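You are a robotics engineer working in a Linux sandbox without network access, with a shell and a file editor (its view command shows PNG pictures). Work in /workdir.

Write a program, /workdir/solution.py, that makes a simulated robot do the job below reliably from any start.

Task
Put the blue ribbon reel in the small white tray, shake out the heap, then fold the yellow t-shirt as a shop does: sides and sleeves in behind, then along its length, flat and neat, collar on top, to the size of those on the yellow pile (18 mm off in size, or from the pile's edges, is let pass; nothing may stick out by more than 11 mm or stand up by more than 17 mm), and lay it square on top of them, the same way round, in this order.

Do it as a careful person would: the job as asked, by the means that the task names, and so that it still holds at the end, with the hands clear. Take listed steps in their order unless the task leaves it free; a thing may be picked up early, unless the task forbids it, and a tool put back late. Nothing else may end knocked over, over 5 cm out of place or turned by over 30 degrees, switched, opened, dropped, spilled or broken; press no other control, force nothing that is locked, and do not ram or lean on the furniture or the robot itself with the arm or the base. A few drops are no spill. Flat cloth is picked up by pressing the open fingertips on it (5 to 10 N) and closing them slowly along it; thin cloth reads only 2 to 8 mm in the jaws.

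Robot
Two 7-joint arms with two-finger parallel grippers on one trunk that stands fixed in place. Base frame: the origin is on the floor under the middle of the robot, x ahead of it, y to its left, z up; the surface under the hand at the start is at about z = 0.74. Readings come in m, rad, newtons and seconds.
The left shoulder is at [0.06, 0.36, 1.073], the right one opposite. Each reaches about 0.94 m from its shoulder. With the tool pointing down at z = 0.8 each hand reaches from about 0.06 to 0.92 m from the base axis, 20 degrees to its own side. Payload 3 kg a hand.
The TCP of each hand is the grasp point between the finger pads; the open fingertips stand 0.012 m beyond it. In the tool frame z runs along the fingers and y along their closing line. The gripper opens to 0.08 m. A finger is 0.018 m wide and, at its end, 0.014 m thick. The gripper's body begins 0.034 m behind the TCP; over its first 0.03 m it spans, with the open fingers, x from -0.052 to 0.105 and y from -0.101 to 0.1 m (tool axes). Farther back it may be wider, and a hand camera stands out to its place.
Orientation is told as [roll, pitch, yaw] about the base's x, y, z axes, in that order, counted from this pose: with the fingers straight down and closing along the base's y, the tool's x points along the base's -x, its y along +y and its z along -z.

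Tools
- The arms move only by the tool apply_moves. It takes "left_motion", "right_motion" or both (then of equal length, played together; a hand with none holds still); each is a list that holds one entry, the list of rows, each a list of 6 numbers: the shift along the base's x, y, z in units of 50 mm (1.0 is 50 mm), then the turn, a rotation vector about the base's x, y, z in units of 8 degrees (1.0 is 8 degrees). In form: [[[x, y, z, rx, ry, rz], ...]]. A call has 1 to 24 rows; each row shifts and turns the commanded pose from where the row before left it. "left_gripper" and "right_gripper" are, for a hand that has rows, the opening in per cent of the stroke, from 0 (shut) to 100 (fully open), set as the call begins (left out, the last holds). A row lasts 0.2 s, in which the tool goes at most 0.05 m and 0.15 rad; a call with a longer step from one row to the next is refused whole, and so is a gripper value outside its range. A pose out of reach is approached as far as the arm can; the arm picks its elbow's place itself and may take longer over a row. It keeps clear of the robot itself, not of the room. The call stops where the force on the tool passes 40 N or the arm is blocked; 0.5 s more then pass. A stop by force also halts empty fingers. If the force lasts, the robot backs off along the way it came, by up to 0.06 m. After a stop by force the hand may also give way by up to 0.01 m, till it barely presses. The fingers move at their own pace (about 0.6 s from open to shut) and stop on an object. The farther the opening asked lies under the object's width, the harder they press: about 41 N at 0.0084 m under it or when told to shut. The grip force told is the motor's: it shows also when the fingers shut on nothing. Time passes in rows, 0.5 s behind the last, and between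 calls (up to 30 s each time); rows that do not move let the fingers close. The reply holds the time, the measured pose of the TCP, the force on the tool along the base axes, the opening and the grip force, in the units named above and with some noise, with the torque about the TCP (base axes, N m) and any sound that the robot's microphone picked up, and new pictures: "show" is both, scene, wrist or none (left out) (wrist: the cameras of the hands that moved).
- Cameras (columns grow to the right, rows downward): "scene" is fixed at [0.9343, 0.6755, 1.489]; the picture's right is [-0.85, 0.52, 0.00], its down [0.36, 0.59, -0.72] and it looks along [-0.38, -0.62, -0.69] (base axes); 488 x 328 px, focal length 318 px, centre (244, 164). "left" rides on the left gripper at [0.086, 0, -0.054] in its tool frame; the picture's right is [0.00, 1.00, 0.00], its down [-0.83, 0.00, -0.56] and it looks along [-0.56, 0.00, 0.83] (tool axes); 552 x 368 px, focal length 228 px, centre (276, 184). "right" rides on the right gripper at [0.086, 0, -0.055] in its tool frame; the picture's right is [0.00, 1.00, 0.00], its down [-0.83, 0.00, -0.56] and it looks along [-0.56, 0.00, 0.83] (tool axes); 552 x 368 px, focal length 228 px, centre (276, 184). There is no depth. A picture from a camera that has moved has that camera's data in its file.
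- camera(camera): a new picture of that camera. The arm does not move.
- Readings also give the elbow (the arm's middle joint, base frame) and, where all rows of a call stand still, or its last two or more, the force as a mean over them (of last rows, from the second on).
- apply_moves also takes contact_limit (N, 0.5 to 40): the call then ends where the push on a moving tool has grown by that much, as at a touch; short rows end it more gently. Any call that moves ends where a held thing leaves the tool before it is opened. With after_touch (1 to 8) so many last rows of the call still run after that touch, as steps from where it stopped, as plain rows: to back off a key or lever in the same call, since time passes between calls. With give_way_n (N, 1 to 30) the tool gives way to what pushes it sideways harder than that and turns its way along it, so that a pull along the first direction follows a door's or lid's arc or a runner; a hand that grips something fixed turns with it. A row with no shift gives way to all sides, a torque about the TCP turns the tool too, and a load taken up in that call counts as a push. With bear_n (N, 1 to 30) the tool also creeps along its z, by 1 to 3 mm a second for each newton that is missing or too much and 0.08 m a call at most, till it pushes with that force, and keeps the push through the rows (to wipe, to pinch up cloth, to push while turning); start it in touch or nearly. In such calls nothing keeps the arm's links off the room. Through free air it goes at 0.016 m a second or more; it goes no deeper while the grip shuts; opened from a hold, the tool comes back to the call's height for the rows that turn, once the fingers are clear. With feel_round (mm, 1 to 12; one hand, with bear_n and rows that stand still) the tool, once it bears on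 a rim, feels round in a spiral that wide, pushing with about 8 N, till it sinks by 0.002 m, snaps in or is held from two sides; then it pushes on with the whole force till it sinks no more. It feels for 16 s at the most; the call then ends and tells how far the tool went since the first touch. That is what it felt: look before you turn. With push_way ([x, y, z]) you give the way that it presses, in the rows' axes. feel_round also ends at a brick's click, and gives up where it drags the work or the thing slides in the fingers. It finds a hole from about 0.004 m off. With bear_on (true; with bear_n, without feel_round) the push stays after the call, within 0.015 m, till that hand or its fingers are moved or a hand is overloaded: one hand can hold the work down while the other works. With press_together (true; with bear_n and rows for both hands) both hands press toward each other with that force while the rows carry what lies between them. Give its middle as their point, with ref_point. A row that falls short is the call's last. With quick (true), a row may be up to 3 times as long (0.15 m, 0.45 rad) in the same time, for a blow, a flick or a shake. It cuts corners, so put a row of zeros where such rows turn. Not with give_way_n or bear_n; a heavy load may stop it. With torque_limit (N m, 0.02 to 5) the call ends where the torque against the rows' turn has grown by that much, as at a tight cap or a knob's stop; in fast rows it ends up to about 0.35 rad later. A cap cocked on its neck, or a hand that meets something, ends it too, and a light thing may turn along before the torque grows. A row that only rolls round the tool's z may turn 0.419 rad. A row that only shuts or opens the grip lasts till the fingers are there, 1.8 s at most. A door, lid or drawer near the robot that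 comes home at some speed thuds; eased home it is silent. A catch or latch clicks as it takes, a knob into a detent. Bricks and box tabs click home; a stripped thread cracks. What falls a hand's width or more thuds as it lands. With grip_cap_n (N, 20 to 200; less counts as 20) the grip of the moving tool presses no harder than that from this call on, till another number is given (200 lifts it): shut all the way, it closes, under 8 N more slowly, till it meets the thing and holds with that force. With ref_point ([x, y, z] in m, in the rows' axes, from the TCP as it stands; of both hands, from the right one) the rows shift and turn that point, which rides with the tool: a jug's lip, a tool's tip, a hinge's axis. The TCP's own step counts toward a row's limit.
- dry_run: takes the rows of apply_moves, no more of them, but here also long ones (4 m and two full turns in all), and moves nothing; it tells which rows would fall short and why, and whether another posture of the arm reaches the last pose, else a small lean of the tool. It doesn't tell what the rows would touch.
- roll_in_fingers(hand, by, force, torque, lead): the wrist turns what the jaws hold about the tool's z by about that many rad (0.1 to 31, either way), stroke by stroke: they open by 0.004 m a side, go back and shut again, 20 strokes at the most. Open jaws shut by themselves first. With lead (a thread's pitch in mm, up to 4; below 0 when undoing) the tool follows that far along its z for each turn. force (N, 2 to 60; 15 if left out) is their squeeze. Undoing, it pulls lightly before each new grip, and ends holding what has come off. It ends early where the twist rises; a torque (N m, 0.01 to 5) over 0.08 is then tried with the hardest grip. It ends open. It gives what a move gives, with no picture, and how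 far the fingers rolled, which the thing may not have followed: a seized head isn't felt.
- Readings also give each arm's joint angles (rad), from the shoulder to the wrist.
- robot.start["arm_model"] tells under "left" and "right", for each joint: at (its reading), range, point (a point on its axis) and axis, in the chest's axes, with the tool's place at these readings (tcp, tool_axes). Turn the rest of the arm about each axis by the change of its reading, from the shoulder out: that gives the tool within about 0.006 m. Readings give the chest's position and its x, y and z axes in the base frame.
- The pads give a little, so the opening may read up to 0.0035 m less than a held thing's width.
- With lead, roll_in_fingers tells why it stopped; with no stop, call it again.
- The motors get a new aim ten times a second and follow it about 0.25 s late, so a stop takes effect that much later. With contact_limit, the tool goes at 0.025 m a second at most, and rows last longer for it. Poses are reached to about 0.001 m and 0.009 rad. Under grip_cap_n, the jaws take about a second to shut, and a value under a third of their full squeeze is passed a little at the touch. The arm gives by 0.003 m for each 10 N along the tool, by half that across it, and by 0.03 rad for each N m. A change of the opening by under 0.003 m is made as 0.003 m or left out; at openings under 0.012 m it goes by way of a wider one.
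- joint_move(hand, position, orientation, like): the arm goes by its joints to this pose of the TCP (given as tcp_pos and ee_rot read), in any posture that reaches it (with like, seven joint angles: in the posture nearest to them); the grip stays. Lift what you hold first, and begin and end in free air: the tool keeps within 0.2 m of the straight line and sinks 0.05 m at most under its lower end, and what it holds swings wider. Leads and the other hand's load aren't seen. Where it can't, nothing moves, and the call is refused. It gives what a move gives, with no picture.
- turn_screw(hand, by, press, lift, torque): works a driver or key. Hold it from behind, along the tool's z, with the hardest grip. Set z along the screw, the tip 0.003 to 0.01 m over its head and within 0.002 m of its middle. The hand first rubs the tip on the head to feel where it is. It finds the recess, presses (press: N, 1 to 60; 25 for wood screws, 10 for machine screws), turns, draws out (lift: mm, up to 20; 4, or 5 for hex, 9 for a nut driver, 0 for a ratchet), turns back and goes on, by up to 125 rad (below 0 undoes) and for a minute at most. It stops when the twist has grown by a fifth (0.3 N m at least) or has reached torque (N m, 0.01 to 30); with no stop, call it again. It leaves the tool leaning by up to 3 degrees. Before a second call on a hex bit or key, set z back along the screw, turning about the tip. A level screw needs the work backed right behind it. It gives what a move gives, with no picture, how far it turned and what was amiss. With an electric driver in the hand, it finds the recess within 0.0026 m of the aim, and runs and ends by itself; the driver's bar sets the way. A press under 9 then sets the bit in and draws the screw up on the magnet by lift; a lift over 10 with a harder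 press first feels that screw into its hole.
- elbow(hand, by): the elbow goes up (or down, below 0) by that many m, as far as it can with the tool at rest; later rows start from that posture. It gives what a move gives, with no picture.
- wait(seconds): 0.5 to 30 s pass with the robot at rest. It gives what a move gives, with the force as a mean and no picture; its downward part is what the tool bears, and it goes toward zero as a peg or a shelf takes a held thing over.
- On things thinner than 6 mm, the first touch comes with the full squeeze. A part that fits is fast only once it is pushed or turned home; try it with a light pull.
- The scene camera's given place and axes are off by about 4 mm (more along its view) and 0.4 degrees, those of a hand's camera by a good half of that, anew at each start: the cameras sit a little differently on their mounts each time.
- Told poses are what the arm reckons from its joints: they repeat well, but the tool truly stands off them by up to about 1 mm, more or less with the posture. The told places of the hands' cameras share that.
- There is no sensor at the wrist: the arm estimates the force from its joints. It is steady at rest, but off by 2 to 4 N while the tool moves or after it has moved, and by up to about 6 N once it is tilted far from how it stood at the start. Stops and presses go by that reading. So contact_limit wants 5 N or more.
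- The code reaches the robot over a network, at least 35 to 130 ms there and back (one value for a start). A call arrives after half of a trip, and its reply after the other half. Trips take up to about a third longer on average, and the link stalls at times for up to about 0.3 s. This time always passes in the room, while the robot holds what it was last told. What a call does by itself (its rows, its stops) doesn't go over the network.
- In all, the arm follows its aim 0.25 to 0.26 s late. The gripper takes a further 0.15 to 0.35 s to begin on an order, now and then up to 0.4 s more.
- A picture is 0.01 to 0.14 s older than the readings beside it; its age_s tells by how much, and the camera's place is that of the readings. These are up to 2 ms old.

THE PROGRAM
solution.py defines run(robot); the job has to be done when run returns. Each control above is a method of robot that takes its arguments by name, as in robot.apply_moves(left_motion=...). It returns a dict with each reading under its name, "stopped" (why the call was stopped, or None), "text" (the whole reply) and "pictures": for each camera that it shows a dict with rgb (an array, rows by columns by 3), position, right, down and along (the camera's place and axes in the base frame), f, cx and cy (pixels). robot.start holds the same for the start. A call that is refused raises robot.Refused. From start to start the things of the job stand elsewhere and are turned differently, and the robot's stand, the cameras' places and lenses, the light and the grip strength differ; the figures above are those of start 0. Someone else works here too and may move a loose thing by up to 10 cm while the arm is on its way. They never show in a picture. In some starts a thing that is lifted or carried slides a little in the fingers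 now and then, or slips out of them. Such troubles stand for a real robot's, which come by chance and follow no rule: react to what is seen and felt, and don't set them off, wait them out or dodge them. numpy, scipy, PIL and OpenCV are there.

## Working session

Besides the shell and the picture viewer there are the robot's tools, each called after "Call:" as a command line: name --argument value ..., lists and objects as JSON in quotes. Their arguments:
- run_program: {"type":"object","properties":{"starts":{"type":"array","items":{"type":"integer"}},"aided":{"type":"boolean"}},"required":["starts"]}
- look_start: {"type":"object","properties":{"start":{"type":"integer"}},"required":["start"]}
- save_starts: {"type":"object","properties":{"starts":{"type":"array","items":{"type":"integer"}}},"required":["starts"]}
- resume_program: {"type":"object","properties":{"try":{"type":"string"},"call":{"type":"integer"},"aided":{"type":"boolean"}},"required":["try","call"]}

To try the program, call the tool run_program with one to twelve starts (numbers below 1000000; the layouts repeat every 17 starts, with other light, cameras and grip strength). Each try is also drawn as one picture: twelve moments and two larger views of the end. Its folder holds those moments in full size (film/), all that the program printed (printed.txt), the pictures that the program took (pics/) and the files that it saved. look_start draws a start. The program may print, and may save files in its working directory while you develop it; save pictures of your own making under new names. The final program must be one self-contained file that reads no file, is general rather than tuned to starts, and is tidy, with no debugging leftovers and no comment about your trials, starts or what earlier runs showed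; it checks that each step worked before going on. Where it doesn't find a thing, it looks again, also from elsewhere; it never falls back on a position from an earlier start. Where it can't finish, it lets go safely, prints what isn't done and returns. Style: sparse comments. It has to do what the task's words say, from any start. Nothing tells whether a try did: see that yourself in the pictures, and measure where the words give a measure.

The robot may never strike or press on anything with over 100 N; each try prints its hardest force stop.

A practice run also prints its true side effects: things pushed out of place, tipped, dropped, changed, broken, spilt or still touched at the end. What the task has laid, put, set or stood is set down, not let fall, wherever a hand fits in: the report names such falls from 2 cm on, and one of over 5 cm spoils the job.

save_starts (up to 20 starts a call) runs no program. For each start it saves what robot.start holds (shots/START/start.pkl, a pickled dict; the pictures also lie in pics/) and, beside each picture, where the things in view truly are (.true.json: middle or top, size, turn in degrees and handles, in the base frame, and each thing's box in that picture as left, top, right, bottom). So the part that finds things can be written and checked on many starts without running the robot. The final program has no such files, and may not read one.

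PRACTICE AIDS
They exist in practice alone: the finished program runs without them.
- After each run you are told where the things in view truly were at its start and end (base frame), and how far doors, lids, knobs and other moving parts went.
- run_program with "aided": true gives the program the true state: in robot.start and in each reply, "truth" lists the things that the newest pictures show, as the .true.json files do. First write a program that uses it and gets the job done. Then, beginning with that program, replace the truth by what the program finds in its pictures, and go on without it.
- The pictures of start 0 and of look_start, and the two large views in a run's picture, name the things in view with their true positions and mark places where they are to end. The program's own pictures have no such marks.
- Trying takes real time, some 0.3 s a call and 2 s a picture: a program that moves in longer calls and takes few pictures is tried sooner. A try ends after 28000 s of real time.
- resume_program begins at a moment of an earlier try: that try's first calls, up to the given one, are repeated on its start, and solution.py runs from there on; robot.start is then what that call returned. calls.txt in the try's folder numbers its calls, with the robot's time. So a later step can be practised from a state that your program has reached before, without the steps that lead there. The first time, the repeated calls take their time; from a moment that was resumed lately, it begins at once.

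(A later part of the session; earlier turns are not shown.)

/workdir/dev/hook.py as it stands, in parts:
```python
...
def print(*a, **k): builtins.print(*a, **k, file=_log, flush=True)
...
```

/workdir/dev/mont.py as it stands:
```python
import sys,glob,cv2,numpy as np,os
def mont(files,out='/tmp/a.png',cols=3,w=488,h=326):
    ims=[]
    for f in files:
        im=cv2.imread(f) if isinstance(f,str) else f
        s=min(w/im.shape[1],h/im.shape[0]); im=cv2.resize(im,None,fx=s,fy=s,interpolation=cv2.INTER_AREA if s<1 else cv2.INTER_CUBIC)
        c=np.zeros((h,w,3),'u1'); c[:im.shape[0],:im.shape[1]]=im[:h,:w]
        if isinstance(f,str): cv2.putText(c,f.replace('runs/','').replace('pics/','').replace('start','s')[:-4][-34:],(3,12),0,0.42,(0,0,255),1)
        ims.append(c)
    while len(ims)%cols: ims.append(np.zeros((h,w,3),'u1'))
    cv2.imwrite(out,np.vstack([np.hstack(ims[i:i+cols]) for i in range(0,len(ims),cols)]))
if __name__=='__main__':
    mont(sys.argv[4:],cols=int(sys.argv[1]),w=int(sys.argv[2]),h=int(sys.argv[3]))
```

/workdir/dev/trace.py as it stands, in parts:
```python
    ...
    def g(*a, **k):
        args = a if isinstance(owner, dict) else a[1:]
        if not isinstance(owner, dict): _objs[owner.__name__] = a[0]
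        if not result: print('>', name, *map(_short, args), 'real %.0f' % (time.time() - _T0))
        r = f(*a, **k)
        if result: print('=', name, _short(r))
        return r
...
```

View /tmp/a.png

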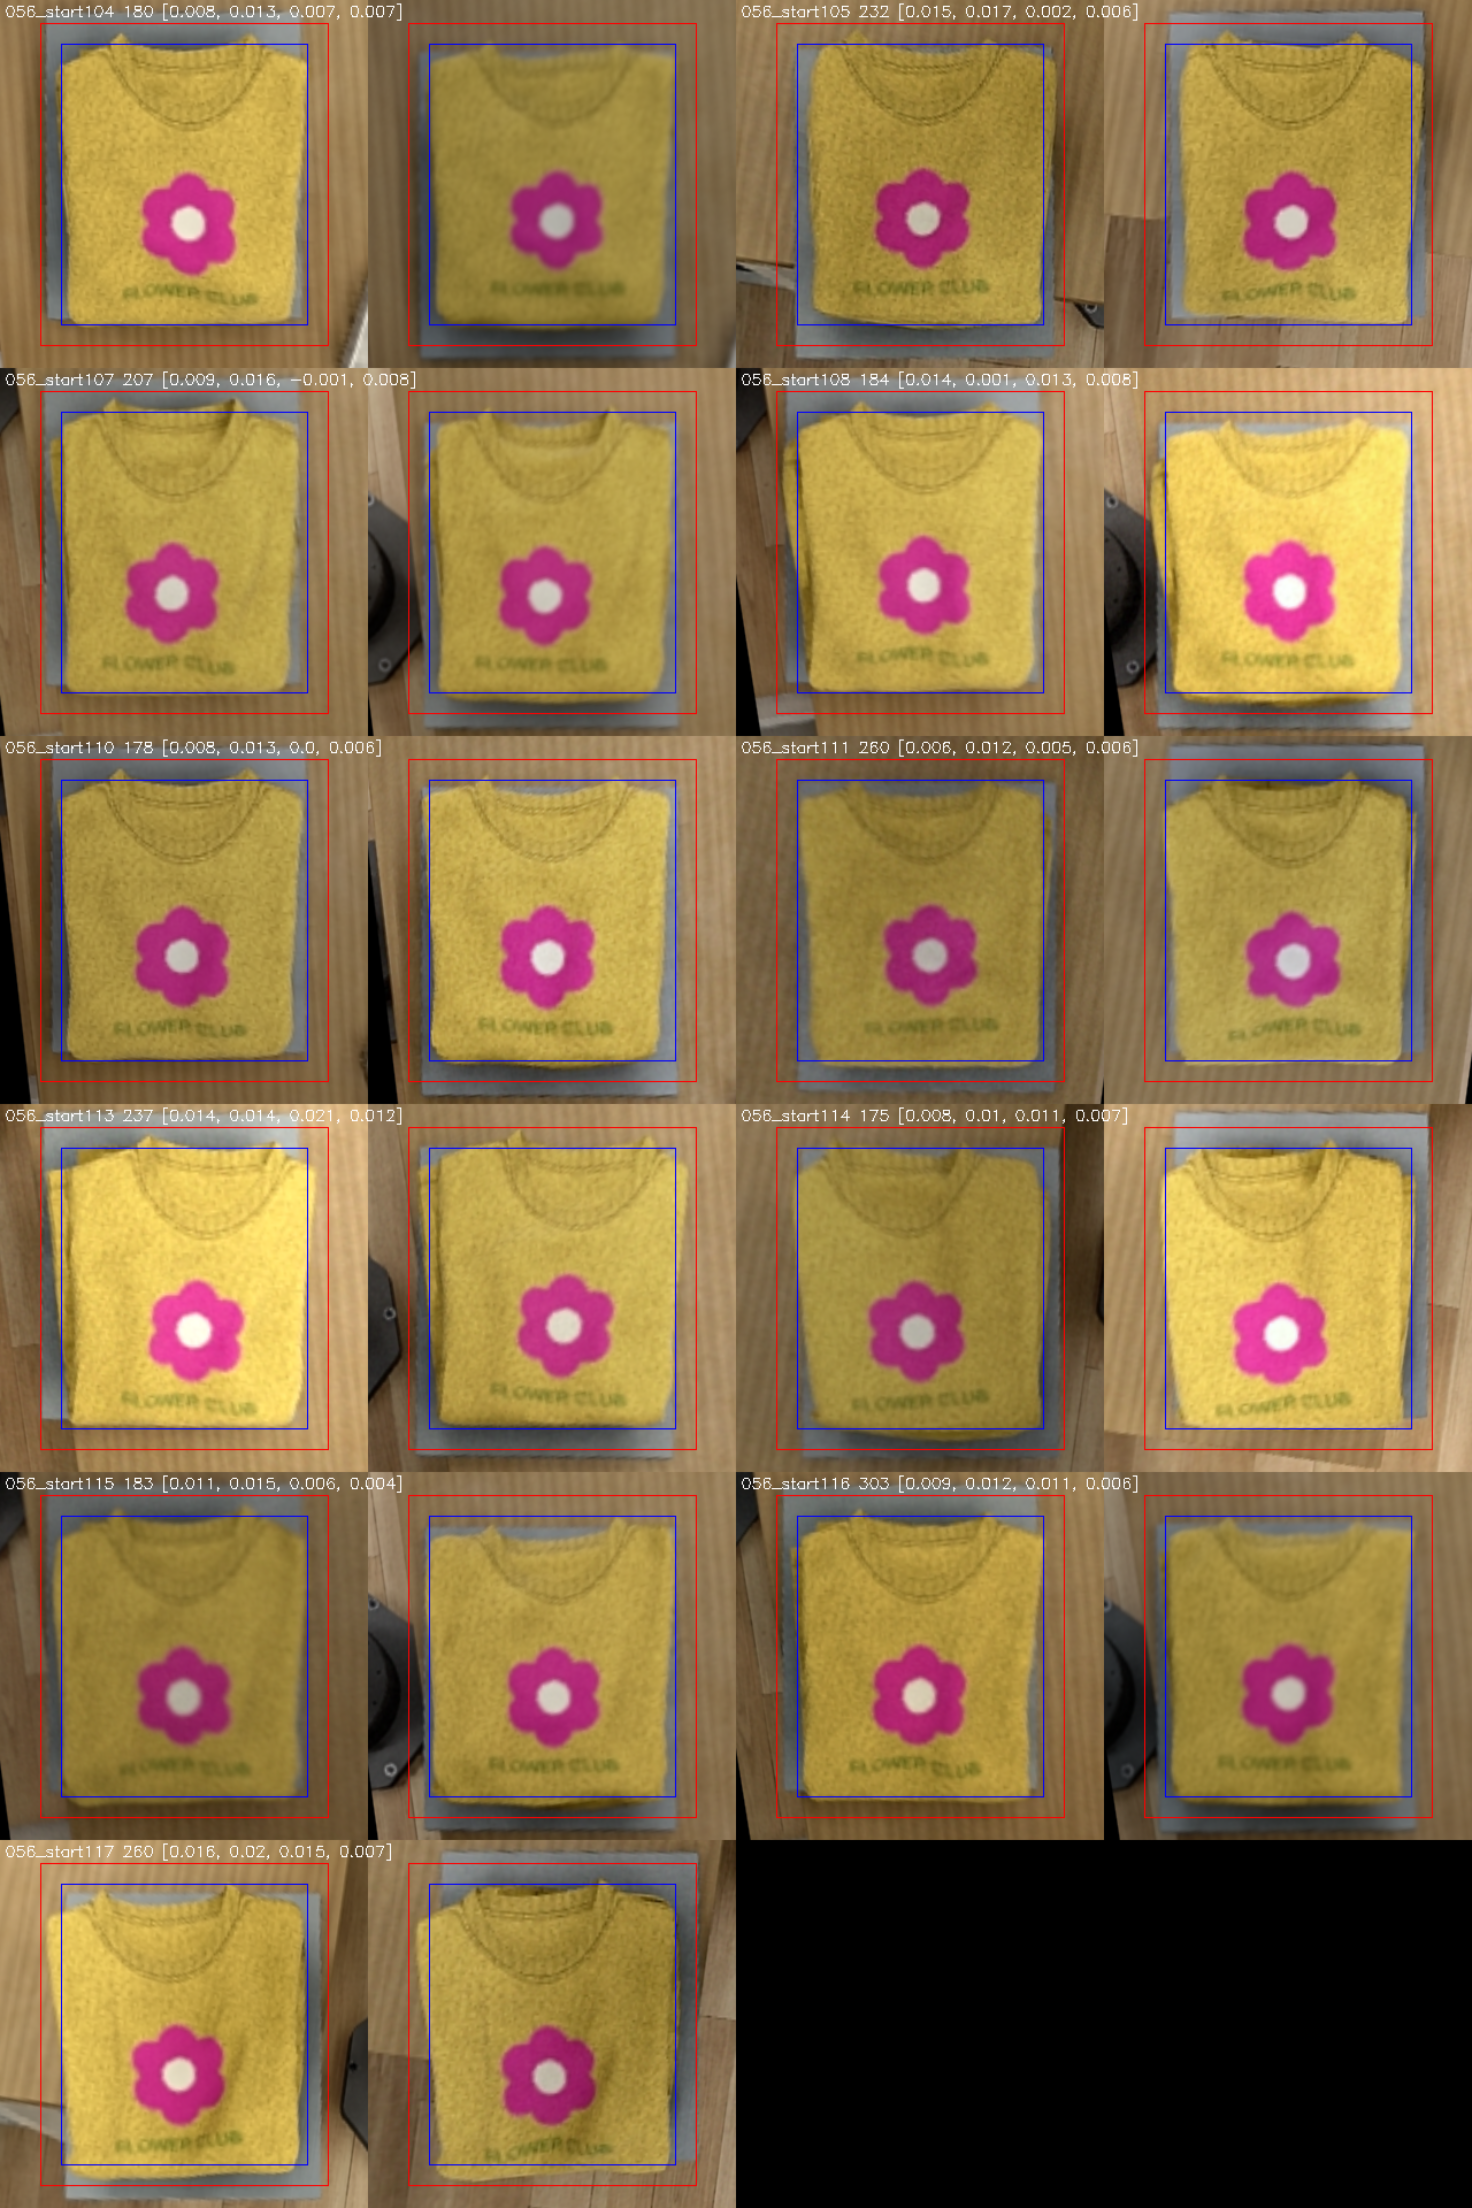

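```bash
cd /workdir; for r in 056_start108 056_start113 056_start105 055_start94; do echo == $r; n=$(grep -n "Trying the mat again" runs/$r/log.txt | head -1 | cut -d: -f1); sed -n "$((n-9)),$((n+12))p" runs/$r/log.txt | grep -v ^TRUE | cut -c1-330; done
```

```text
== 056_start108
  #187 t=423.9 left_gr=100.0 right_g=100.0 l [0.46, -0.081, 1.221] [0, 10, 0] F[1.4, -0.4, -2.2] g0.0797 r [0.46, -0.401, 1.22] [0, 10, 0] F[-1.1, -1.7, 0.8] g0.0799  
= pile True Box([0.423, -0.242],81.4,[0.3, 0.25]) Box([0.42, -0.243],81.4,[0.236, 0.21]) near/left 0.30000000000000004 0.6280000000000001
> bring Box([0.535, 0.221],0.2,[0.3, 0.25]) [1, 1] 0.018 8 real 2088
> slide Box([0.535, 0.221],0.2,[0.3, 0.25]) [1, 1] real 2088
  #190 t=430.1 left_gr=35.0 right_g=35.0 l [0.317, -0.068, 0.78] [0, -6, -54] F[1.1, 0.9, -0.4] g0.0281 r [0.531, -0.416, 0.78] [0, -6, 126] F[0.7, -0.4, 0.7] g0.0281  
  #191 t=432.2  l [0.316, -0.067, 0.757] [0, -6, -54] F[0.9, -1.1, -2.9] g0.0281 r [0.53, -0.418, 0.757] [0, -6, 127] F[-2.1, -1.6, -0.9] g0.0281  
  #192 t=437.9  l [0.463, 0.241, 0.756] [0, -6, -84] F[0.2, 1.6, -1.2] g0.0284 r [0.468, -0.147, 0.756] [0, -6, 96] F[-1.4, -5.9, 0.5] g0.0284  
  #193 t=441.3  l [0.658, 0.338, 0.756] [0, -6, -127] F[1.2, 1.1, -3.4] g0.0281 r [0.393, 0.052, 0.755] [0, -6, 52] F[-0.6, -1.6, 0.7] g0.0286 stopped in row 15 (right hand): the force on the tool passed its limit at 40 N (the readings are from after the stop); the commanded pose is now the measured one stopped in row 15 (right 
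Trying the mat again: a move was stopped: stopped in row 15 (right hand): the force on the tool passed its limit at 40 N (the readings are from after the stop); the commanded pose is now the measured one
> look_at_pile Box([0.535, 0.221],40.8,[0.3, 0.25]) real 2178
  #194 t=443.0 left_gr=100.0 right_g=100.0 l [0.657, 0.338, 0.88] [0, -6, -127] F[2.2, 1.0, -0.7] g0.0799 r [0.393, 0.052, 0.88] [0, -6, 52] F[0.0, 1.6, 0.7] g0.0799  
  #195 t=447.0 left_gr=100.0 right_g=100.0 l [0.535, 0.38, 1.221] [0, 10, 0] F[1.0, 0.6, -1.4] g0.0799 r [0.536, 0.061, 1.22] [0, 10, 0] F[0.0, -1.3, -1.1] g0.0799  
  #196 t=448.2 elbow {'hand': 'left', 'by': 0.3}
= pile True Box([0.522, 0.195],8.3,[0.3, 0.25]) Box([0.521, 0.198],8.3,[0.236, 0.21]) near/left 0.30000000000000004 0.6280000000000001
> slide Box([0.535, 0.221],0.2,[0.3, 0.25]) [1, 1] real 2189
  #199 t=453.6 left_gr=35.0 right_g=35.0 l [0.657, 0.348, 0.782] [0, -6, -127] F[0.8, -0.4, -1.9] g0.0278 r [0.386, 0.04, 0.781] [0, -6, 53] F[0.2, 0.3, 1.0] g0.0286  
  #200 t=455.1  l [0.658, 0.348, 0.756] [0, -6, -126] F[1.8, 0.2, -2.7] g0.0278 r [0.387, 0.042, 0.757] [0, -6, 53] F[-2.1, -0.2, -0.2] g0.0286  
  #201 t=456.9  l [0.683, 0.346, 0.755] [0, -6, -135] F[0.1, 4.2, -0.8] g0.0281 r [0.387, 0.096, 0.756] [0, -6, 45] F[-1.9, -3.9, 0.8] g0.0286  
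  #202 t=458.5  l [0.712, 0.373, 0.905] [0, -6, -135] F[2.5, 1.4, -1.5] g0.0278 r [0.359, 0.07, 0.905] [0, -6, 45] F[-1.3, -1.3, -1.8] g0.0286  
> look_at_pile Box([0.535, 0.221],4.3,[0.3, 0.25]) real 2211
== 056_start113
  #30 t=46.7 elbow {'hand': 'left', 'by': 0.3}
= pile True Box([0.511, -0.011],13.9,[0.3, 0.25]) Box([0.507, -0.012],13.9,[0.236, 0.21]) near/left 0.35 0.482
> bring Box([0.475, -0.33],83.0,[0.3, 0.25]) [1, 1] 0.020 6 real 54
> slide Box([0.475, -0.33],83.0,[0.3, 0.25]) [1, 1] real 54
  #33 t=52.1 left_gr=35.0 right_g=35.0 l [0.631, 0.154, 0.781] [0, -6, -121] F[0.5, -0.7, -0.1] g0.0284 r [0.39, -0.176, 0.781] [0, -6, 59] F[-0.3, -0.5, -0.9] g0.0274  
  #34 t=53.5  l [0.631, 0.155, 0.756] [0, -6, -121] F[1.0, 1.5, -1.1] g0.0284 r [0.391, -0.177, 0.757] [0, -6, 59] F[-0.3, -0.1, -1.1] g0.0274  
  #35 t=59.0  l [0.37, -0.081, 0.756] [0, -5, -52] F[-1.9, 7.6, 0.9] g0.0281 r [0.579, -0.408, 0.756] [0, -6, 128] F[0.3, -0.6, -0.8] g0.0277  
  #36 t=60.1  l [0.37, -0.122, 0.757] [0, -6, -52] F[-1.6, 5.7, -0.7] g0.0281 r [0.579, -0.471, 0.755] [0, -6, 128] F[0.4, 1.0, -2.0] g0.0274  left hand out of reach, approached as far as the arm can: row 3 (row 3: joint 1, 2 at its end (1 is at the shoulder); short by 0.023 m and 0.0 rad)
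Trying the mat again: the left hand did not arrive
> look_at_pile Box([0.475, -0.33],48.5,[0.3, 0.25]) real 70
  #37 t=61.8 left_gr=100.0 right_g=100.0 l [0.371, -0.123, 0.879] [0, -6, -52] F[-0.4, 0.1, -1.4] g0.0799 r [0.579, -0.471, 0.88] [0, -6, 128] F[0.2, 0.6, -2.1] g0.0799  
  #38 t=65.5 left_gr=100.0 right_g=100.0 l [0.458, -0.095, 1.162] [-3, 7, -9] F[0.5, 0.3, -0.9] g0.0799 r [0.487, -0.416, 1.18] [3, 9, 15] F[0.0, 0.2, -1.6] g0.0799  left hand out of reach, approached as far as the arm can: row 15 (row 15: joint 1 at its end (1 is at the shoulder); short by 0.019 m and 0.052 rad)
  #39 t=70.9 joint_move {'hand': 'left', 'position': [0.5, 0.36, 1.07], 'orientation': [0, 0, 0], 'like': [0, -0.3, 0, 2.4, 0, 1.0, 0]} bow: [0.0548, -0.3028, 1.3938] / chest position: [-0.0002, -0.0001, 1.073] / chest axes: [[1.0, 0.0, 0.0001], [0.0, 1.0, 0.0001], [-0.0001, -0.0001, 1.0]]
  #40 t=72.8 joint_move {'hand': 'right', 'position': [0.5, -0.36, 1.07], 'orientation': [0, 0, 0], 'like': [0, -0.3, 0, 2.4, 0, 1.0, 0]} .047, 0.0] / right_elbow: [0.0392, -0.36, 1.3991] / chest position: [-0.0002, -0.0, 1.073] / chest axes: [[1.0, 0.0, 0.0], [0.0, 1.0, 0.0], [0.0, 0.0, 1.0]]
  #41 t=75.6 left_gr=100.0 right_g=100.0 l [0.474, -0.09, 1.219] [0, 10, 0] F[-0.2, 0.2, -1.6] g0.0799 r [0.475, -0.41, 1.22] [0, 10, 0] F[0.2, -0.3, -1.7] g0.0799  
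= pile True Box([0.479, -0.282],82.9,[0.3, 0.25]) Box([0.478, -0.284],82.9,[0.236, 0.21]) near/left 0.35 0.482
> slide Box([0.475, -0.33],83.0,[0.3, 0.25]) [1, 1] real 85
  #44 t=81.1 left_gr=35.0 right_g=35.0 l [0.367, -0.11, 0.781] [0, -6, -52] F[-0.4, 0.3, -1.9] g0.0281 r [0.59, -0.454, 0.779] [0, -6, 128] F[1.6, -1.8, -1.3] g0.0284  
  #45 t=82.5  l [0.368, -0.11, 0.756] [0, -6, -52] F[0.1, -0.5, -1.1] g0.0281 r [0.59, -0.454, 0.758] [0, -6, 128] F[-0.2, -1.0, -0.6] g0.0284  
  #46 t=84.3  l [0.371, -0.166, 0.756] [0, -6, -52] F[-1.7, 5.8, 1.2] g0.0284 r [0.58, -0.492, 0.756] [0, -6, 128] F[1.1, 1.1, -1.2] g0.0284  
== 056_start105
  #36 t=66.5 left_gr=100.0 right_g=100.0 l [0.46, 0.25, 1.22] [0, 10, 0] F[0.7, 1.8, 0.1] g0.0800 r [0.459, -0.252, 1.22] [0, 10, 0] F[-0.1, 0.2, -0.1] g0.0795  
= pile True Box([0.469, -0.207],17.8,[0.3, 0.25]) Box([0.465, -0.208],17.8,[0.236, 0.21]) near/left 0.25 0.278
> bring Box([0.44, 0.193],-83.0,[0.3, 0.25]) [-1, 1] 0.020 6 real 237
> slide Box([0.44, 0.193],-83.0,[0.3, 0.25]) [-1, 1] real 237
  #39 t=72.7 left_gr=35.0 right_g=35.0 l [0.279, -0.13, 0.781] [0, -6, -27] F[-0.3, 0.1, 0.8] g0.0275 r [0.658, -0.285, 0.781] [0, -6, 153] F[1.0, -0.6, 0.8] g0.0281  
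  #40 t=74.1  l [0.278, -0.131, 0.756] [0, -6, -27] F[1.1, 0.8, 0.5] g0.0275 r [0.658, -0.284, 0.757] [0, -6, 153] F[-0.2, -0.7, 1.3] g0.0281  
  #41 t=79.6  l [0.385, 0.246, 0.756] [-1, -6, -74] F[-0.6, 1.4, 0.2] g0.0278 r [0.525, -0.116, 0.756] [-1, -6, 106] F[2.7, -2.8, 0.7] g0.0287  
  #42 t=82.5  l [0.501, 0.342, 0.756] [0, -6, -113] F[-0.6, 2.5, 0.4] g0.0278 r [0.379, -0.023, 0.755] [0, -6, 65] F[-1.1, -4.7, 1.5] g0.0287  left hand out of reach, approached as far as the arm can: row 12 (row 12: joint 5, 6 at its end (1 is at the shoulder); short by 0.007 m and 0.035 rad)
Trying the mat again: the left hand did not arrive
> look_at_pile Box([0.44, 0.193],-32.6,[0.3, 0.25]) real 260
  #43 t=84.0 left_gr=100.0 right_g=100.0 l [0.5, 0.341, 0.765] [0, -6, -113] F[0.0, -0.1, 0.5] g0.0800 r [0.38, -0.022, 0.797] [0, -6, 66] F[0.8, 0.0, 0.5] g0.0800  left hand out of reach, approached as far as the arm can: row 1 (row 1: joint 5, 6 at its end (1 is at the shoulder); short by 0.032 m and 0.0 rad)
  #44 t=88.6 joint_move {'hand': 'left', 'position': [0.5, 0.36, 1.07], 'orientation': [0, 0, 0], 'like': [0, -0.3, 0, 2.4, 0, 1.0, 0]} elbow: [0.15, -0.1972, 1.3409] / chest position: [-0.0003, -0.0001, 1.073] / chest axes: [[1.0, 0.0, 0.0001], [0.0, 1.0, 0.0001], [-0.0001, -0.0001, 1.0]]
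  #45 t=91.5 joint_move {'hand': 'right', 'position': [0.5, -0.36, 1.07], 'orientation': [0, 0, 0], 'like': [0, -0.3, 0, 2.4, 0, 1.0, 0]} 0.0] / right_elbow: [0.0399, -0.361, 1.399] / chest position: [-0.0003, 0.0, 1.073] / chest axes: [[1.0, -0.0001, 0.0], [0.0001, 1.0, 0.0], [0.0, 0.0, 1.0]]
  #46 t=93.8 left_gr=100.0 right_g=100.0 l [0.46, 0.352, 1.221] [0, 10, 0] F[0.7, -0.6, -0.7] g0.0800 r [0.46, 0.034, 1.221] [0, 10, 0] F[0.3, -1.6, -0.2] g0.0800  
= pile True Box([0.434, 0.157],-67.6,[0.3, 0.25]) Box([0.432, 0.159],-67.6,[0.236, 0.21]) near/left 0.25 0.278
> slide Box([0.44, 0.193],-83.0,[0.3, 0.25]) [-1, 1] real 273
  #49 t=98.8 left_gr=35.0 right_g=35.0 l [0.497, 0.352, 0.78] [0, -6, -112] F[0.2, 0.4, 1.4] g0.0281 r [0.372, -0.039, 0.78] [0, -6, 67] F[-0.5, 1.3, 1.7] g0.0275  
  #50 t=100.2  l [0.497, 0.353, 0.756] [0, -6, -113] F[0.3, 0.6, 2.0] g0.0281 r [0.373, -0.038, 0.756] [0, -6, 67] F[0.4, -0.8, -0.4] g0.0275  
  #51 t=102.2  l [0.544, 0.357, 0.756] [0, -6, -128] F[-0.6, 5.3, -0.1] g0.0284 r [0.336, 0.03, 0.756] [0, -6, 52] F[-1.5, -4.5, 1.5] g0.0278  
  #52 t=103.8  l [0.568, 0.386, 0.906] [0, -6, -128] F[0.6, 1.3, 0.2] g0.0281 r [0.311, -0.001, 0.905] [0, -7, 52] F[0.3, -0.3, -0.6] g0.0275  
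== 055_start94
> set_down left [0.5, -0.1] real 2016
  #213 t=450.7  l [0.501, -0.1, 1.36] [-6, -12, -19] F[0.0, 0.3, -1.7] g0.0029  
  #214 t=453.9  l [0.5, -0.1, 0.81] [0, 0, -20] F[-0.7, 0.7, -0.2] g0.0029  
  #215 t=455.9 left_gr=70.0 l [0.499, -0.1, 0.81] [0, 0, -20] F[-0.7, -0.6, 0.2] g0.0564  
> bring Box([0.44, 0.38],-83.0,[0.3, 0.25]) [-1, 1] 0.020 6 real 2080
> slide Box([0.44, 0.38],-83.0,[0.3, 0.25]) [-1, 1] real 2080
  #216 t=460.9 left_gr=35.0 right_g=35.0 l [0.545, 0.474, 0.78] [0, -6, -128] F[-0.6, 1.3, -1.1] g0.0283 r [0.324, 0.128, 0.78] [0, -6, 53] F[0.1, 0.2, -1.0] g0.0278  
  #217 t=462.4  l [0.546, 0.473, 0.757] [0, -6, -128] F[-0.4, 1.1, 1.4] g0.0283 r [0.324, 0.13, 0.757] [0, -6, 52] F[0.7, -0.5, 0.4] g0.0278  
  #218 t=463.7  l [0.537, 0.472, 0.756] [0, -6, -128] F[-0.7, 0.8, -0.8] g0.0283 r [0.33, 0.142, 0.756] [1, -6, 52] F[1.3, -2.4, 0.7] g0.0281 stopped in row 4 (right hand): the force on the tool passed its limit at 40 N (the readings are from after the stop); the commanded pose is now the measured one stopped in row 4 (right han
Trying the mat again: a move was stopped: stopped in row 4 (right hand): the force on the tool passed its limit at 40 N (the readings are from after the stop); the commanded pose is now the measured one
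> look_at_pile Box([0.44, 0.38],-82.8,[0.3, 0.25]) real 2110
  #219 t=465.5 left_gr=100.0 right_g=100.0 l [0.538, 0.47, 0.879] [0, -6, -128] F[0.1, 1.1, -0.8] g0.0799 r [0.33, 0.142, 0.88] [1, -6, 52] F[-0.7, -0.1, -1.3] g0.0797  
  #220 t=469.5 left_gr=100.0 right_g=100.0 l [0.46, 0.41, 1.22] [0, 10, 0] F[0.2, 0.9, -0.6] g0.0799 r [0.459, 0.09, 1.219] [0, 10, 0] F[-0.5, -1.2, 0.4] g0.0797  
  #221 t=470.9 elbow {'hand': 'left', 'by': 0.3}
= pile True Box([0.436, 0.304],-82.7,[0.3, 0.25]) Box([0.434, 0.308],-82.7,[0.244, 0.215]) near/left 0.25 0.532
> slide Box([0.44, 0.38],-83.0,[0.3, 0.25]) [-1, 1] real 2118
  #224 t=476.5 left_gr=35.0 right_g=35.0 l [0.546, 0.476, 0.779] [0, -6, -128] F[-0.8, 0.8, 0.0] g0.0281 r [0.325, 0.131, 0.782] [0, -6, 52] F[0.1, -0.8, -0.6] g0.0276  
  #225 t=478.0  l [0.547, 0.477, 0.758] [0, -6, -127] F[-0.2, 0.3, 1.9] g0.0281 r [0.326, 0.132, 0.756] [0, -6, 52] F[0.5, 0.0, -0.7] g0.0276  
  #226 t=480.2  l [0.544, 0.542, 0.755] [0, -6, -128] F[-0.4, 0.6, 0.8] g0.0281 r [0.334, 0.217, 0.756] [0, -6, 52] F[-3.8, -4.3, -0.4] g0.0278  
  #227 t=482.6  l [0.57, 0.573, 0.906] [0, -6, -129] F[-0.6, 0.7, 1.4] g0.0281 r [0.313, 0.187, 0.906] [0, -6, 52] F[-0.7, -0.1, -1.4] g0.0276  
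> look_at_pile Box([0.44, 0.38],-82.8,[0.3, 0.25]) real 2129
```

```bash
cd /workdir; grep -n "passed its limit at 40" runs/05[3-6]_*/log.txt | grep "#" | cut -c1-300; head -5 runs/056_start113/calls.txt | cut -c1-200
```

```text
runs/055_start88/log.txt:21:  #15 t=17.7 contact=5 r [0.406, -0.227, 0.822] [0, 0, 21] F[-0.5, -0.7, 3.9] g0.0000 stopped in row 3 (right hand): the force on the tool passed its limit at 40 N (the readings are from after the stop); the commanded pose is now the measured one stopped in row 3 (right h
runs/055_start94/log.txt:277:  #218 t=463.7  l [0.537, 0.472, 0.756] [0, -6, -128] F[-0.7, 0.8, -0.8] g0.0283 r [0.33, 0.142, 0.756] [1, -6, 52] F[1.3, -2.4, 0.7] g0.0281 stopped in row 4 (right hand): the force on the tool passed its limit at 40 N (the readings are from after the stop); the command
runs/056_start108/log.txt:248:  #193 t=441.3  l [0.658, 0.338, 0.756] [0, -6, -127] F[1.2, 1.1, -3.4] g0.0281 r [0.393, 0.052, 0.755] [0, -6, 52] F[-0.6, -1.6, 0.7] g0.0286 stopped in row 15 (right hand): the force on the tool passed its limit at 40 N (the readings are from after the stop); the comm
runs/056_start113/log.txt:113:  #86 t=181.7 bear_n=7 left_gr=0.0 right_g=0.0 l [0.573, 0.084, 0.757] [0, -18, -37] F[0.8, 0.3, 1.0] g0.0040 r [0.837, -0.119, 0.756] [0, 34, 142] F[-0.6, -0.2, -1.6] g0.0036 stopped in row 1 (right hand): the force on the tool passed its limit at 40 N (the readings ar
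1 1.1 s wait
2 2.6 s apply_moves
3 2.7 s camera
4 2.8 s camera
5 5.6 s apply_moves
```

```bash
cd /workdir; grep "^TRUE" runs/056_start108/log.txt | tail -2; python3 - <<'E'
import json,glob
f=sorted(glob.glob('/workdir/shots/100/pics/*scene*.true.json')+glob.glob('/workdir/shots/100/*scene*.true.json'))
print(f)
d=json.load(open(f[0]))
for t in (d if isinstance(d,list) else d.get('things',d)):
    if 'shirt' in t['name'] or 'mat' in t['name']: print(t)
E
cat dev/off.py; ls runs/056_start108/film; ls runs/056_start108/pics | tail -8
```

```text
TRUE  yellow t-shirt {'own_corners': [[0.611, 0.274, 0.796], [0.634, 0.176, 0.796], [0.543, 0.245, 0.8], [0.568, 0.146, 0.799]], 'neck': [0.637, 0.206, 0.792], 'lies_open': 0.29, 'top_z': 0.818, 'centre': [0.516, 0.198, 0.8], 'corners': [[0.387, 0.266, 0.801], [0.422, 0.084, 0.801], [0.644, 0.109, 0.8], [0.596, 0.326, 0.779]]} real 2189
TRUE  yellow t-shirt {'own_corners': [[0.629, 0.289, 0.796], [0.641, 0.189, 0.796], [0.558, 0.268, 0.8], [0.571, 0.167, 0.799]], 'neck': [0.647, 0.218, 0.792], 'lies_open': 0.29, 'top_z': 0.818, 'centre': [0.526, 0.224, 0.8], 'corners': [[0.406, 0.308, 0.801], [0.419, 0.123, 0.801], [0.642, 0.12, 0.8], [0.62, 0.342, 0.779]]} real 2216
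['/workdir/shots/100/pics/000_scene.true.json']
{'name': 'yellow t-shirt', 'centre': [0.806, 0.17, 0.775], 'corners': [[0.685, 0.148, 0.745], [0.781, 0.054, 0.743], [0.889, 0.216, 0.8], [0.803, 0.267, 0.772]], 'top_z': 0.843, 'own_corners': [[0.865, 0.197, 0.741], [0.816, 0.148, 0.741], [0.702, 0.177, 0.742], [0.78, 0.208, 0.741]], 'lies_open': 0.17, 'neck': [0.789, 0.19, 0.817], 'box': [167, 258, 231, 328]}
{'name': 'folded yellow t-shirt', 'centre': [0.577, -0.153, 0.779], 'size': [0.215, 0.244, 0.021], 'yaw': -90.0, 'tilt': 0, 'foot_top_z': [0.769, 0.789], 'box': [203, 161, 267, 219]}
{'name': 'folded yellow t-shirt', 'centre': [0.583, -0.151, 0.758], 'size': [0.215, 0.244, 0.021], 'yaw': -91.0, 'tilt': 0, 'foot_top_z': [0.746, 0.77], 'box': [203, 188, 225, 222]}
{'name': 'grey pile mat', 'centre': [0.581, -0.152, 0.744], 'size': [0.25, 0.3, 0.008], 'yaw': -91.0, 'tilt': 0, 'foot_top_z': [0.74, 0.748], 'box': [191, 159, 267, 232]}
import sys,json,pickle,time,glob,os,re; sys.path.insert(0,'/workdir/dev')
from util import loadpic
from mont import mont
exec(''.join(open(f).read() for f in sorted(glob.glob('/workdir/src/*.py'))))
def bal(p,g): return dict(p,raw=p['rgb'],rgb=p['rgb']*g,white=g)
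def pairs(run):
    fs=sorted(glob.glob(f'/workdir/runs/{run}/pics/*.png')); out=[]; G=None
    for a,b in zip(fs,fs[1:]):
        if a.endswith('left.png') and b.endswith('right.png') and '/000_' not in a:
            A,B=loadpic(a),loadpic(b); G=G or [WOOD/commonest_tint(p['rgb'][:230]) for p in (A,B)]; A,B=bal(A,G[0]),bal(B,G[1])
            if A['position'][2]>1.2 and B['position'][2]>1.2: out.append((os.path.basename(a)[:3],[A,B]))
    return out
def fake(pictures):
    job=Job.__new__(Job); f=[x for x in map(find_pile,pictures) if x]
    job.mat,job.pile=min(f,key=lambda found: np.abs(found[0].size - MAT_SIZE).sum()) if f else (None,Box(np.array([0.5,0.9]),0,np.array([.2,.2])))
    return job
def draw(tag,pictures,marks=(),lines=(),z=TABLE+0.004,crop=(30,440,400,800)):
    maps=[Map(p,z) for p in pictures]; w=sum(m.seen[...,None]*1.0 for m in maps)
    im=np.ascontiguousarray((sum(m.rgb*m.seen[...,None] for m in maps)/np.maximum(w,1)).clip(0,255).astype('u1'))
    for l,c in zip(lines,[(0,0,255),(255,0,0),(0,150,0),(0,0,0)]): cv2.polylines(im,[np.round(cells(l)).astype('i4')],True,c,1)
    for p in marks: cv2.circle(im,tuple(np.round(cells(p[:2])).astype(int).tolist()),4,(255,0,0),-1)
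    im=im[crop[0]:crop[1],crop[2]:crop[3]][::-1,::-1].copy(); cv2.putText(im,tag,(4,14),0,0.45,(255,255,255),1)
    return im[...,::-1].copy()
00_0s.png
01_25s.png
02_53s.png
03_80s.png
04_111s.png
05_145s.png
06_198s.png
07_247s.png
08_310s.png
09_371s.png
10_402s.png
11_463s.png
234_left.json
234_left.png
235_right.json
235_right.png
242_left.json
242_left.png
243_right.json
243_right.png
```

View /workdir/runs/056_start108/film.png

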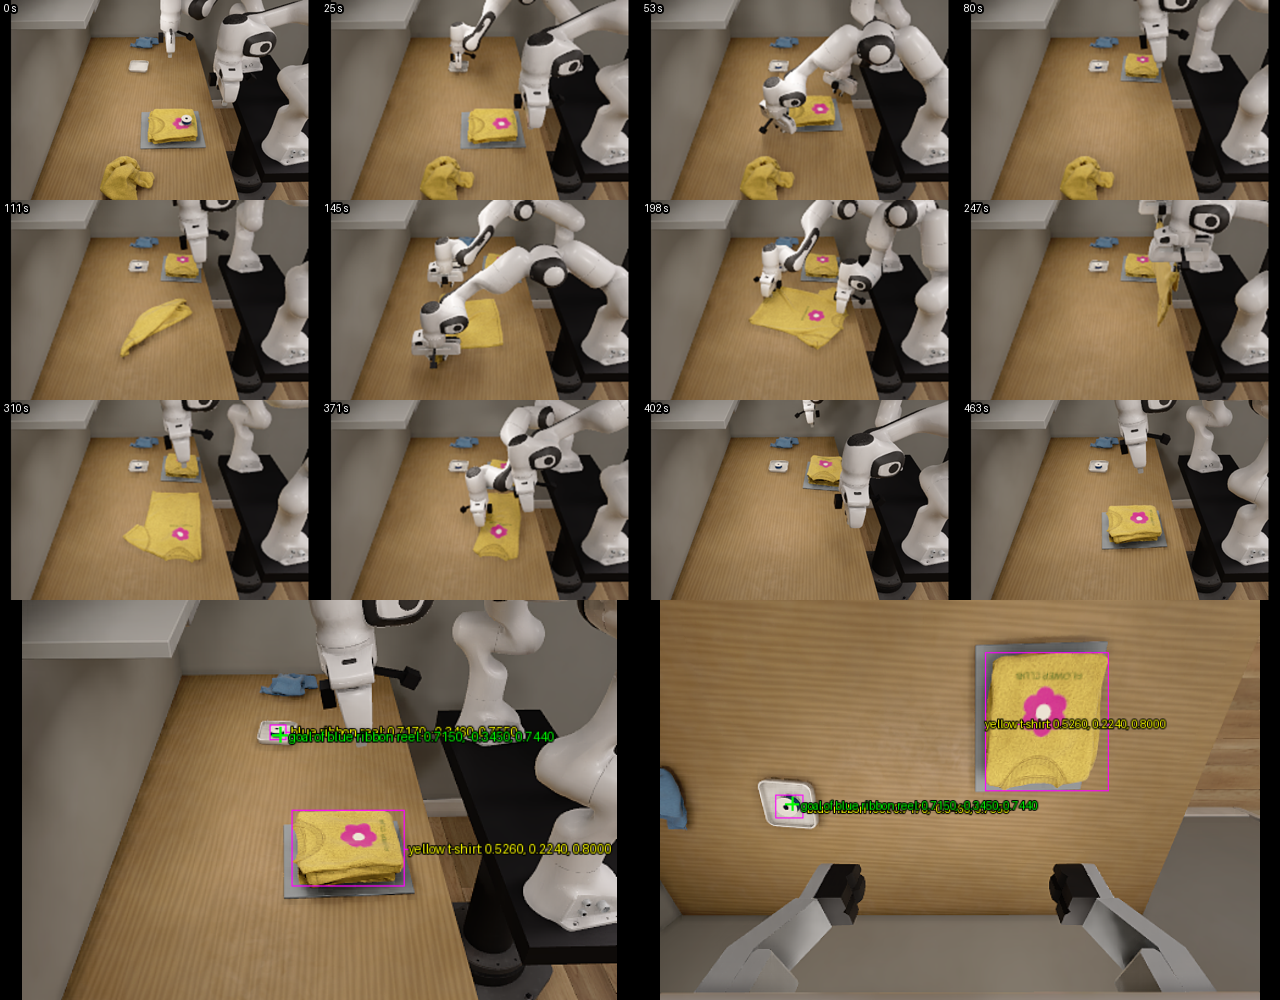

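```bash
cd /workdir; cat > dev/skew.py <<'E'
import sys,re,glob,numpy as np
rows=[]
for f in sorted(glob.glob('/workdir/runs/05[2-9]_*/log.txt')):
    T={}; g=None; side=None
    for l in open(f):
        if l.startswith('> take_middle'): side=1 if float(re.search(r'\],(-?[\d.]+),',l).group(1))>0 else -1; W=float(re.findall(r'[\d.]+',l)[4])
        if l.startswith('GAPS'): g=[float(x) for x in l.split()[1:3]]
        m=re.match(r'T (\w+)\s+own',l)
        if m:
            P=np.array([[int(x) for x in p] for p in re.findall(r'\(\s*(-?\d+)\s+(-?\d+)\s+(-?\d+)\)',l)]); T[m.group(1)]=P
        if l.startswith('EXTENT') and 'strip' in T and 'patted' in T:
            e=[float(x) for x in re.findall(r'-?\d+',l.replace('.',' '))]
            a,b=T['strip'],T['patted']; c=T['both']
            hem=b[:2,1].mean()-a[:2,1].mean(); neck=b[4,1]-a[4,1]
            hb=c[:2,1].mean()-a[:2,1].mean(); nb=c[4,1]-a[4,1]
            fold=b[5:7,1].mean()
            far,near=(g[1],g[0]) if side>0 else g
            rows.append((side,(hem-neck)*side,hem*side,neck*side,hb*side,nb*side,far*1e4,near*1e4,e[3]-e[1],e[3]-e[1]-W*1000))
            print(f.split('/')[3],'side %2d skew(near+) %5.1f hem %5.1f neck %5.1f | at pinch hem %5.1f neck %5.1f gaps far %3.0f near %3.0f width %3.0f spread %3.0f'%rows[-1], 'fold %.0f'%(fold*side))
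            T={}
R=np.array(rows)
for s in (1,-1): print(s,R[R[:,0]==s].mean(0).round(1),R[R[:,0]==s].std(0).round(1))
print(np.corrcoef(R.T)[1].round(2), np.corrcoef(np.abs(R[:,1]),R[:,-1])[0,1])
E
python3 dev/skew.py
```

```text
052_start68 side  1 skew(near+)   9.0 hem   8.0 neck  -1.0 | at pinch hem   0.0 neck  -1.0 gaps far  29 near  42 width 214 spread  16 fold 0
052_start71 side -1 skew(near+)   7.5 hem   7.5 neck   0.0 | at pinch hem  -2.0 neck  -7.0 gaps far  40 near  64 width 225 spread  24 fold 6
052_start72 side  1 skew(near+)   8.0 hem   6.0 neck  -2.0 | at pinch hem  -0.5 neck  -3.0 gaps far  23 near  67 width 230 spread  24 fold 4
052_start73 side  1 skew(near+)   8.0 hem   6.0 neck  -2.0 | at pinch hem  -0.5 neck  -9.0 gaps far  26 near  78 width 223 spread  21 fold 2
052_start75 side  1 skew(near+)  15.0 hem  18.0 neck   3.0 | at pinch hem  -5.0 neck  -2.0 gaps far  20 near  67 width 227 spread  26 fold -1
052_start79 side  1 skew(near+)  12.0 hem   5.0 neck  -7.0 | at pinch hem  -8.0 neck  -9.0 gaps far  50 near  59 width 221 spread  19 fold -2
052_start80 side -1 skew(near+)   2.0 hem   5.0 neck   3.0 | at pinch hem  -5.0 neck  -3.0 gaps far  69 near  59 width 219 spread  24 fold -6
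052_start81 side  1 skew(near+)  17.5 hem   7.5 neck -10.0 | at pinch hem  -1.0 neck -13.0 gaps far  36 near  78 width 233 spread  32 fold 6
052_start82 side  1 skew(near+)  -4.0 hem   6.0 neck  10.0 | at pinch hem  -6.0 neck   4.0 gaps far  55 near  59 width 207 spread  15 fold -4
052_start83 side -1 skew(near+)  -2.5 hem  12.5 neck  15.0 | at pinch hem  -1.5 neck   1.0 gaps far  22 near  71 width 231 spread  33 fold 7
055_start100 side -1 skew(near+)   7.5 hem   3.5 neck  -4.0 | at pinch hem  -3.5 neck  -8.0 gaps far  61 near  36 width 217 spread  20 fold 0
055_start101 side  1 skew(near+)   8.0 hem  17.0 neck   9.0 | at pinch hem  -2.5 neck   0.0 gaps far  57 near  43 width 220 spread  20 fold 3
055_start86 side  1 skew(near+)  -1.0 hem  -6.0 neck  -5.0 | at pinch hem  -6.0 neck  -5.0 gaps far  36 near  36 width 214 spread  16 fold -4
055_start86 side  1 skew(near+)   1.5 hem   7.5 neck   6.0 | at pinch hem   5.0 neck   2.0 gaps far  28 near  48 width 222 spread  21 fold -1
055_start87 side  1 skew(near+)   0.0 hem  -3.0 neck  -3.0 | at pinch hem  -2.5 neck  -8.0 gaps far  60 near  33 width 221 spread  24 fold -2
055_start88 side -1 skew(near+)   2.5 hem  -9.5 neck -12.0 | at pinch hem  -6.5 neck  -9.0 gaps far  29 near  60 width 222 spread  20 fold 0
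055_start89 side  1 skew(near+)   7.5 hem   3.5 neck  -4.0 | at pinch hem  -3.0 neck  -7.0 gaps far  32 near  41 width 223 spread  25 fold 4
055_start91 side  1 skew(near+)  17.5 hem   9.5 neck  -8.0 | at pinch hem   0.5 neck  -9.0 gaps far  28 near  67 width 231 spread  35 fold 0
055_start92 side  1 skew(near+)   7.0 hem   6.0 neck  -1.0 | at pinch hem   2.0 neck  -7.0 gaps far  45 near  63 width 224 spread  23 fold 4
055_start93 side  1 skew(near+)  -7.0 hem  -8.0 neck  -1.0 | at pinch hem  -5.0 neck  -6.0 gaps far  68 near  68 width 221 spread  22 fold 2
055_start93 side  1 skew(near+)  -0.5 hem  -0.5 neck   0.0 | at pinch hem  -2.0 neck  -5.0 gaps far  61 near  80 width 211 spread  15 fold 2
055_start94 side -1 skew(near+)   6.5 hem   6.5 neck   0.0 | at pinch hem  -3.0 neck  -4.0 gaps far  31 near  65 width 228 spread  26 fold 8
055_start95 side  1 skew(near+)   9.0 hem  14.0 neck   5.0 | at pinch hem  -2.0 neck  -5.0 gaps far  32 near  76 width 219 spread  18 fold 6
055_start98 side  1 skew(near+)  -7.0 hem  -4.0 neck   3.0 | at pinch hem  -2.5 neck  -5.0 gaps far  51 near  78 width 225 spread  26 fold 3
056_start104 side  1 skew(near+)  15.5 hem   7.5 neck  -8.0 | at pinch hem   0.0 neck  -7.0 gaps far  36 near  64 width 217 spread  27 fold 2
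056_start105 side -1 skew(near+)   1.0 hem  15.0 neck  14.0 | at pinch hem  -0.5 neck   3.0 gaps far  20 near  67 width 213 spread  19 fold 2
056_start107 side  1 skew(near+)  11.5 hem  11.5 neck   0.0 | at pinch hem   1.5 neck  -2.0 gaps far  21 near  47 width 209 spread  23 fold 5
056_start108 side  1 skew(near+)  24.0 hem  19.0 neck  -5.0 | at pinch hem   3.5 neck  -9.0 gaps far  51 near  59 width 223 spread  34 fold -4
056_start110 side  1 skew(near+)   0.5 hem   0.5 neck   0.0 | at pinch hem  -1.5 neck   1.0 gaps far  31 near  62 width 210 spread  20 fold -2
056_start111 side -1 skew(near+)   9.0 hem   3.0 neck  -6.0 | at pinch hem  -5.0 neck  -7.0 gaps far  35 near  73 width 215 spread  24 fold 1
056_start113 side  1 skew(near+)  32.5 hem  14.5 neck -18.0 | at pinch hem  -1.5 neck  -9.0 gaps far  36 near  83 width 232 spread  37 fold -2
056_start114 side -1 skew(near+)  20.5 hem   5.5 neck -15.0 | at pinch hem  -4.0 neck -11.0 gaps far  32 near  29 width 221 spread  27 fold 2
056_start115 side  1 skew(near+)   9.5 hem   3.5 neck  -6.0 | at pinch hem  -4.0 neck  -5.0 gaps far  38 near  67 width 216 spread  23 fold -1
056_start116 side  1 skew(near+)  20.0 hem  12.0 neck  -8.0 | at pinch hem  -1.0 neck  -8.0 gaps far  44 near  33 width 221 spread  31 fold -2
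056_start117 side -1 skew(near+)  10.5 hem -11.5 neck -22.0 | at pinch hem -11.0 neck -18.0 gaps far  55 near  35 width 225 spread  27 fold -1
1 [  1.    8.6   6.4  -2.1  -1.7  -5.1  39.8  59.9 220.6  23.7] [ 0.   9.4  7.1  6.1  3.   4.  13.3 15.2  7.   6.1]
-1 [ -1.    6.4   3.8  -2.7  -4.2  -6.3  39.4  55.9 221.6  24.4] [ 0.   6.1  8.  11.2  2.8  5.7 15.9 15.4  5.5  4. ]
[ 0.11  1.    0.52 -0.6   0.2  -0.49 -0.24 -0.03  0.37  0.62] 0.7052626368037631
```

```bash
cd /workdir; for r in $(ls -d runs/04[2-9]_* runs/05[0-6]_* | sed 's/_start.*//' | sort -u); do d=$(ls -d ${r}_* | head -1); echo $r $(ls -d ${r}_* | wc -l) $(grep -h "^SKEW\|^FOLDS\|strip._replace(centre=placed(strip, \[-0\|second = {near" $d/solution.py | head -4 | tr -s ' ' | cut -c1-110| tr '\n' '|'); done; sed -i 's/05\[2-9\]_/0[45]?_/' dev/skew.py; sed -i "s/'strip' in T and 'patted' in T/'strip' in T and 'patted' in T and 'both' in T and g/" dev/skew.py; python3 dev/skew.py | grep -v "^05[256]"
```

```text
runs/042 1 FOLDS = np.array([0.101, 0.092])| second = {near: station[near]}| second = {near: station[near]}|
runs/043 1 FOLDS = np.array([0.101, 0.092])| second = {near: station[near]}| second = {near: station[near]}|
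runs/044 1 FOLDS = np.array([0.101, 0.092])| second = {near: station[near]}| second = {near: station[near]}|
runs/045 1 FOLDS = np.array([0.091, 0.096])| second = {near: station[near]}| second = {near: station[near]}|
runs/046 1 FOLDS = np.array([0.091, 0.096])| second = {near: station[near]}| second = {near: station[near]}|
runs/047 1 FOLDS = np.array([0.091, 0.096])| second = {near: station[near]}| second = {near: station[near]}| second = {near: station[near]}|
runs/048 1 FOLDS = np.array([0.091, 0.096])| second = {near: station[near]}| second = {near: station[near]}| second = {near: station[near]}|
runs/049 4 FOLDS = np.array([0.094, 0.097])| second = {near: station[near]}| strip = strip._replace(centre=placed(strip, [-0.006, 0]))| second = {near: station[near]}|
runs/050 8 FOLDS = np.array([0.094, 0.097])| second = {near: station[near]}| strip = strip._replace(centre=placed(strip, [-0.006, 0]))|
runs/051 6 FOLDS = np.array([0.094, 0.097])|SKEW = 0.006| second = {near: (station[near][0] - at(SKEW dev pics runs shots solution.py src start0 heading(strip.yaw), 0), station[near][1])}| strip = strip._replace(centre=placed(strip, [-0.006, 0]))|
runs/052 12 FOLDS = np.array([0.094, 0.097])|SKEW = {1: 0.0055, -1: 0.0025}| second = {near: (station[near][0] - at(SKEW[self.side] dev pics runs shots solution.py src start0 heading(strip.yaw), 0), station[near][1])}| strip = strip._replace(centre=placed(strip, [-0.006, 0]))|
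runs/055 12 FOLDS = np.array([0.094, 0.097])|SKEW = {1: 0.0055, -1: 0.0025}| second = {near: (station[near][0] - at(SKEW[self.side] dev pics runs shots solution.py src start0 heading(strip.yaw), 0), station[near][1])}| strip = strip._replace(centre=placed(strip, [-0.006, 0]))|
runs/056 12 FOLDS = np.array([0.091, 0.0935])|SKEW = {1: 0.0055, -1: 0.0025}| second = {near: (station[near][0] - at(SKEW[self.side] dev pics runs shots solution.py src start0 heading(strip.yaw), 0), station[near][1])}| second = {near: station[near]}|Traceback (most recent call last):
  File "/workdir/dev/skew.py", line 7, in <module>
    if l.startswith('GAPS'): g=[float(x) for x in l.split()[1:3]]
                                ~~~~~^^^
ValueError: could not convert string to float: 'far'
```

```bash
cd /workdir; sed -i "s/if l.startswith('GAPS'):/if l.startswith('GAPS 0'):/" dev/skew.py; python3 dev/skew.py | grep -v "^05[256]"; grep -h "^T strip\|^T both\|^T patted" runs/050*/log.txt runs/049*/log.txt | cut -c1-200 | head -40
```

```text
051_start47 side  1 skew(near+)  11.0 hem  14.0 neck   3.0 | at pinch hem  -2.5 neck  -1.0 gaps far  42 near  67 width 213 spread  16 fold 2
051_start52 side  1 skew(near+)   0.5 hem   4.5 neck   4.0 | at pinch hem   2.0 neck   2.0 gaps far  27 near  59 width 217 spread  18 fold 5
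051_start54 side -1 skew(near+)  21.0 hem   2.0 neck -19.0 | at pinch hem  -4.0 neck  -8.0 gaps far  64 near  37 width 236 spread  35 fold 2
051_start57 side  1 skew(near+)  -7.0 hem  -5.0 neck   2.0 | at pinch hem  -4.0 neck   0.0 gaps far  34 near  78 width 222 spread  26 fold 1
051_start60 side -1 skew(near+)   4.5 hem  -1.5 neck  -6.0 | at pinch hem  -6.0 neck  -9.0 gaps far  41 near  30 width 218 spread  21 fold -0
1 [  1.    7.8   6.2  -1.6  -1.7  -4.5  39.2  60.8 220.2  23.3] [ 0.   9.5  7.2  6.   2.9  4.2 12.9 14.8  6.8  6. ]
-1 [ -1.    7.5   3.2  -4.3  -4.3  -6.7  41.6  52.2 222.5  25. ] [ 0.   6.9  7.4 11.2  2.6  5.3 16.  16.4  6.5  4.8]
[ 0.02  1.    0.52 -0.62  0.16 -0.51 -0.11 -0.11  0.39  0.59] 0.7077446833104756
T patted own ( 100   25  62) (  91  -76  58) (  33   43  62) (  39  -47  58) neck ( 117   21  57) corners (-122  -95  58) (-116  109  64) (  85 -116  54) ( 106  113  53) top 0.82 real 1167
T patted own ( 101   56  52) (  99  -66  58) (  36   46  64) (  45  -38  57) neck ( 118   21  48) corners (-116  -95  53) (-121  101  68) ( 112  -91  72) ( 102  122  53) top 0.818 real 2330
T patted own (  93   43  57) (  88  -60  58) (  43   45  63) (  35  -28  55) neck ( 118   12  48) corners (-120 -104  62) (-120  106  58) ( 115  -94  70) ( 104  115  56) top 0.816 real 1033
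```

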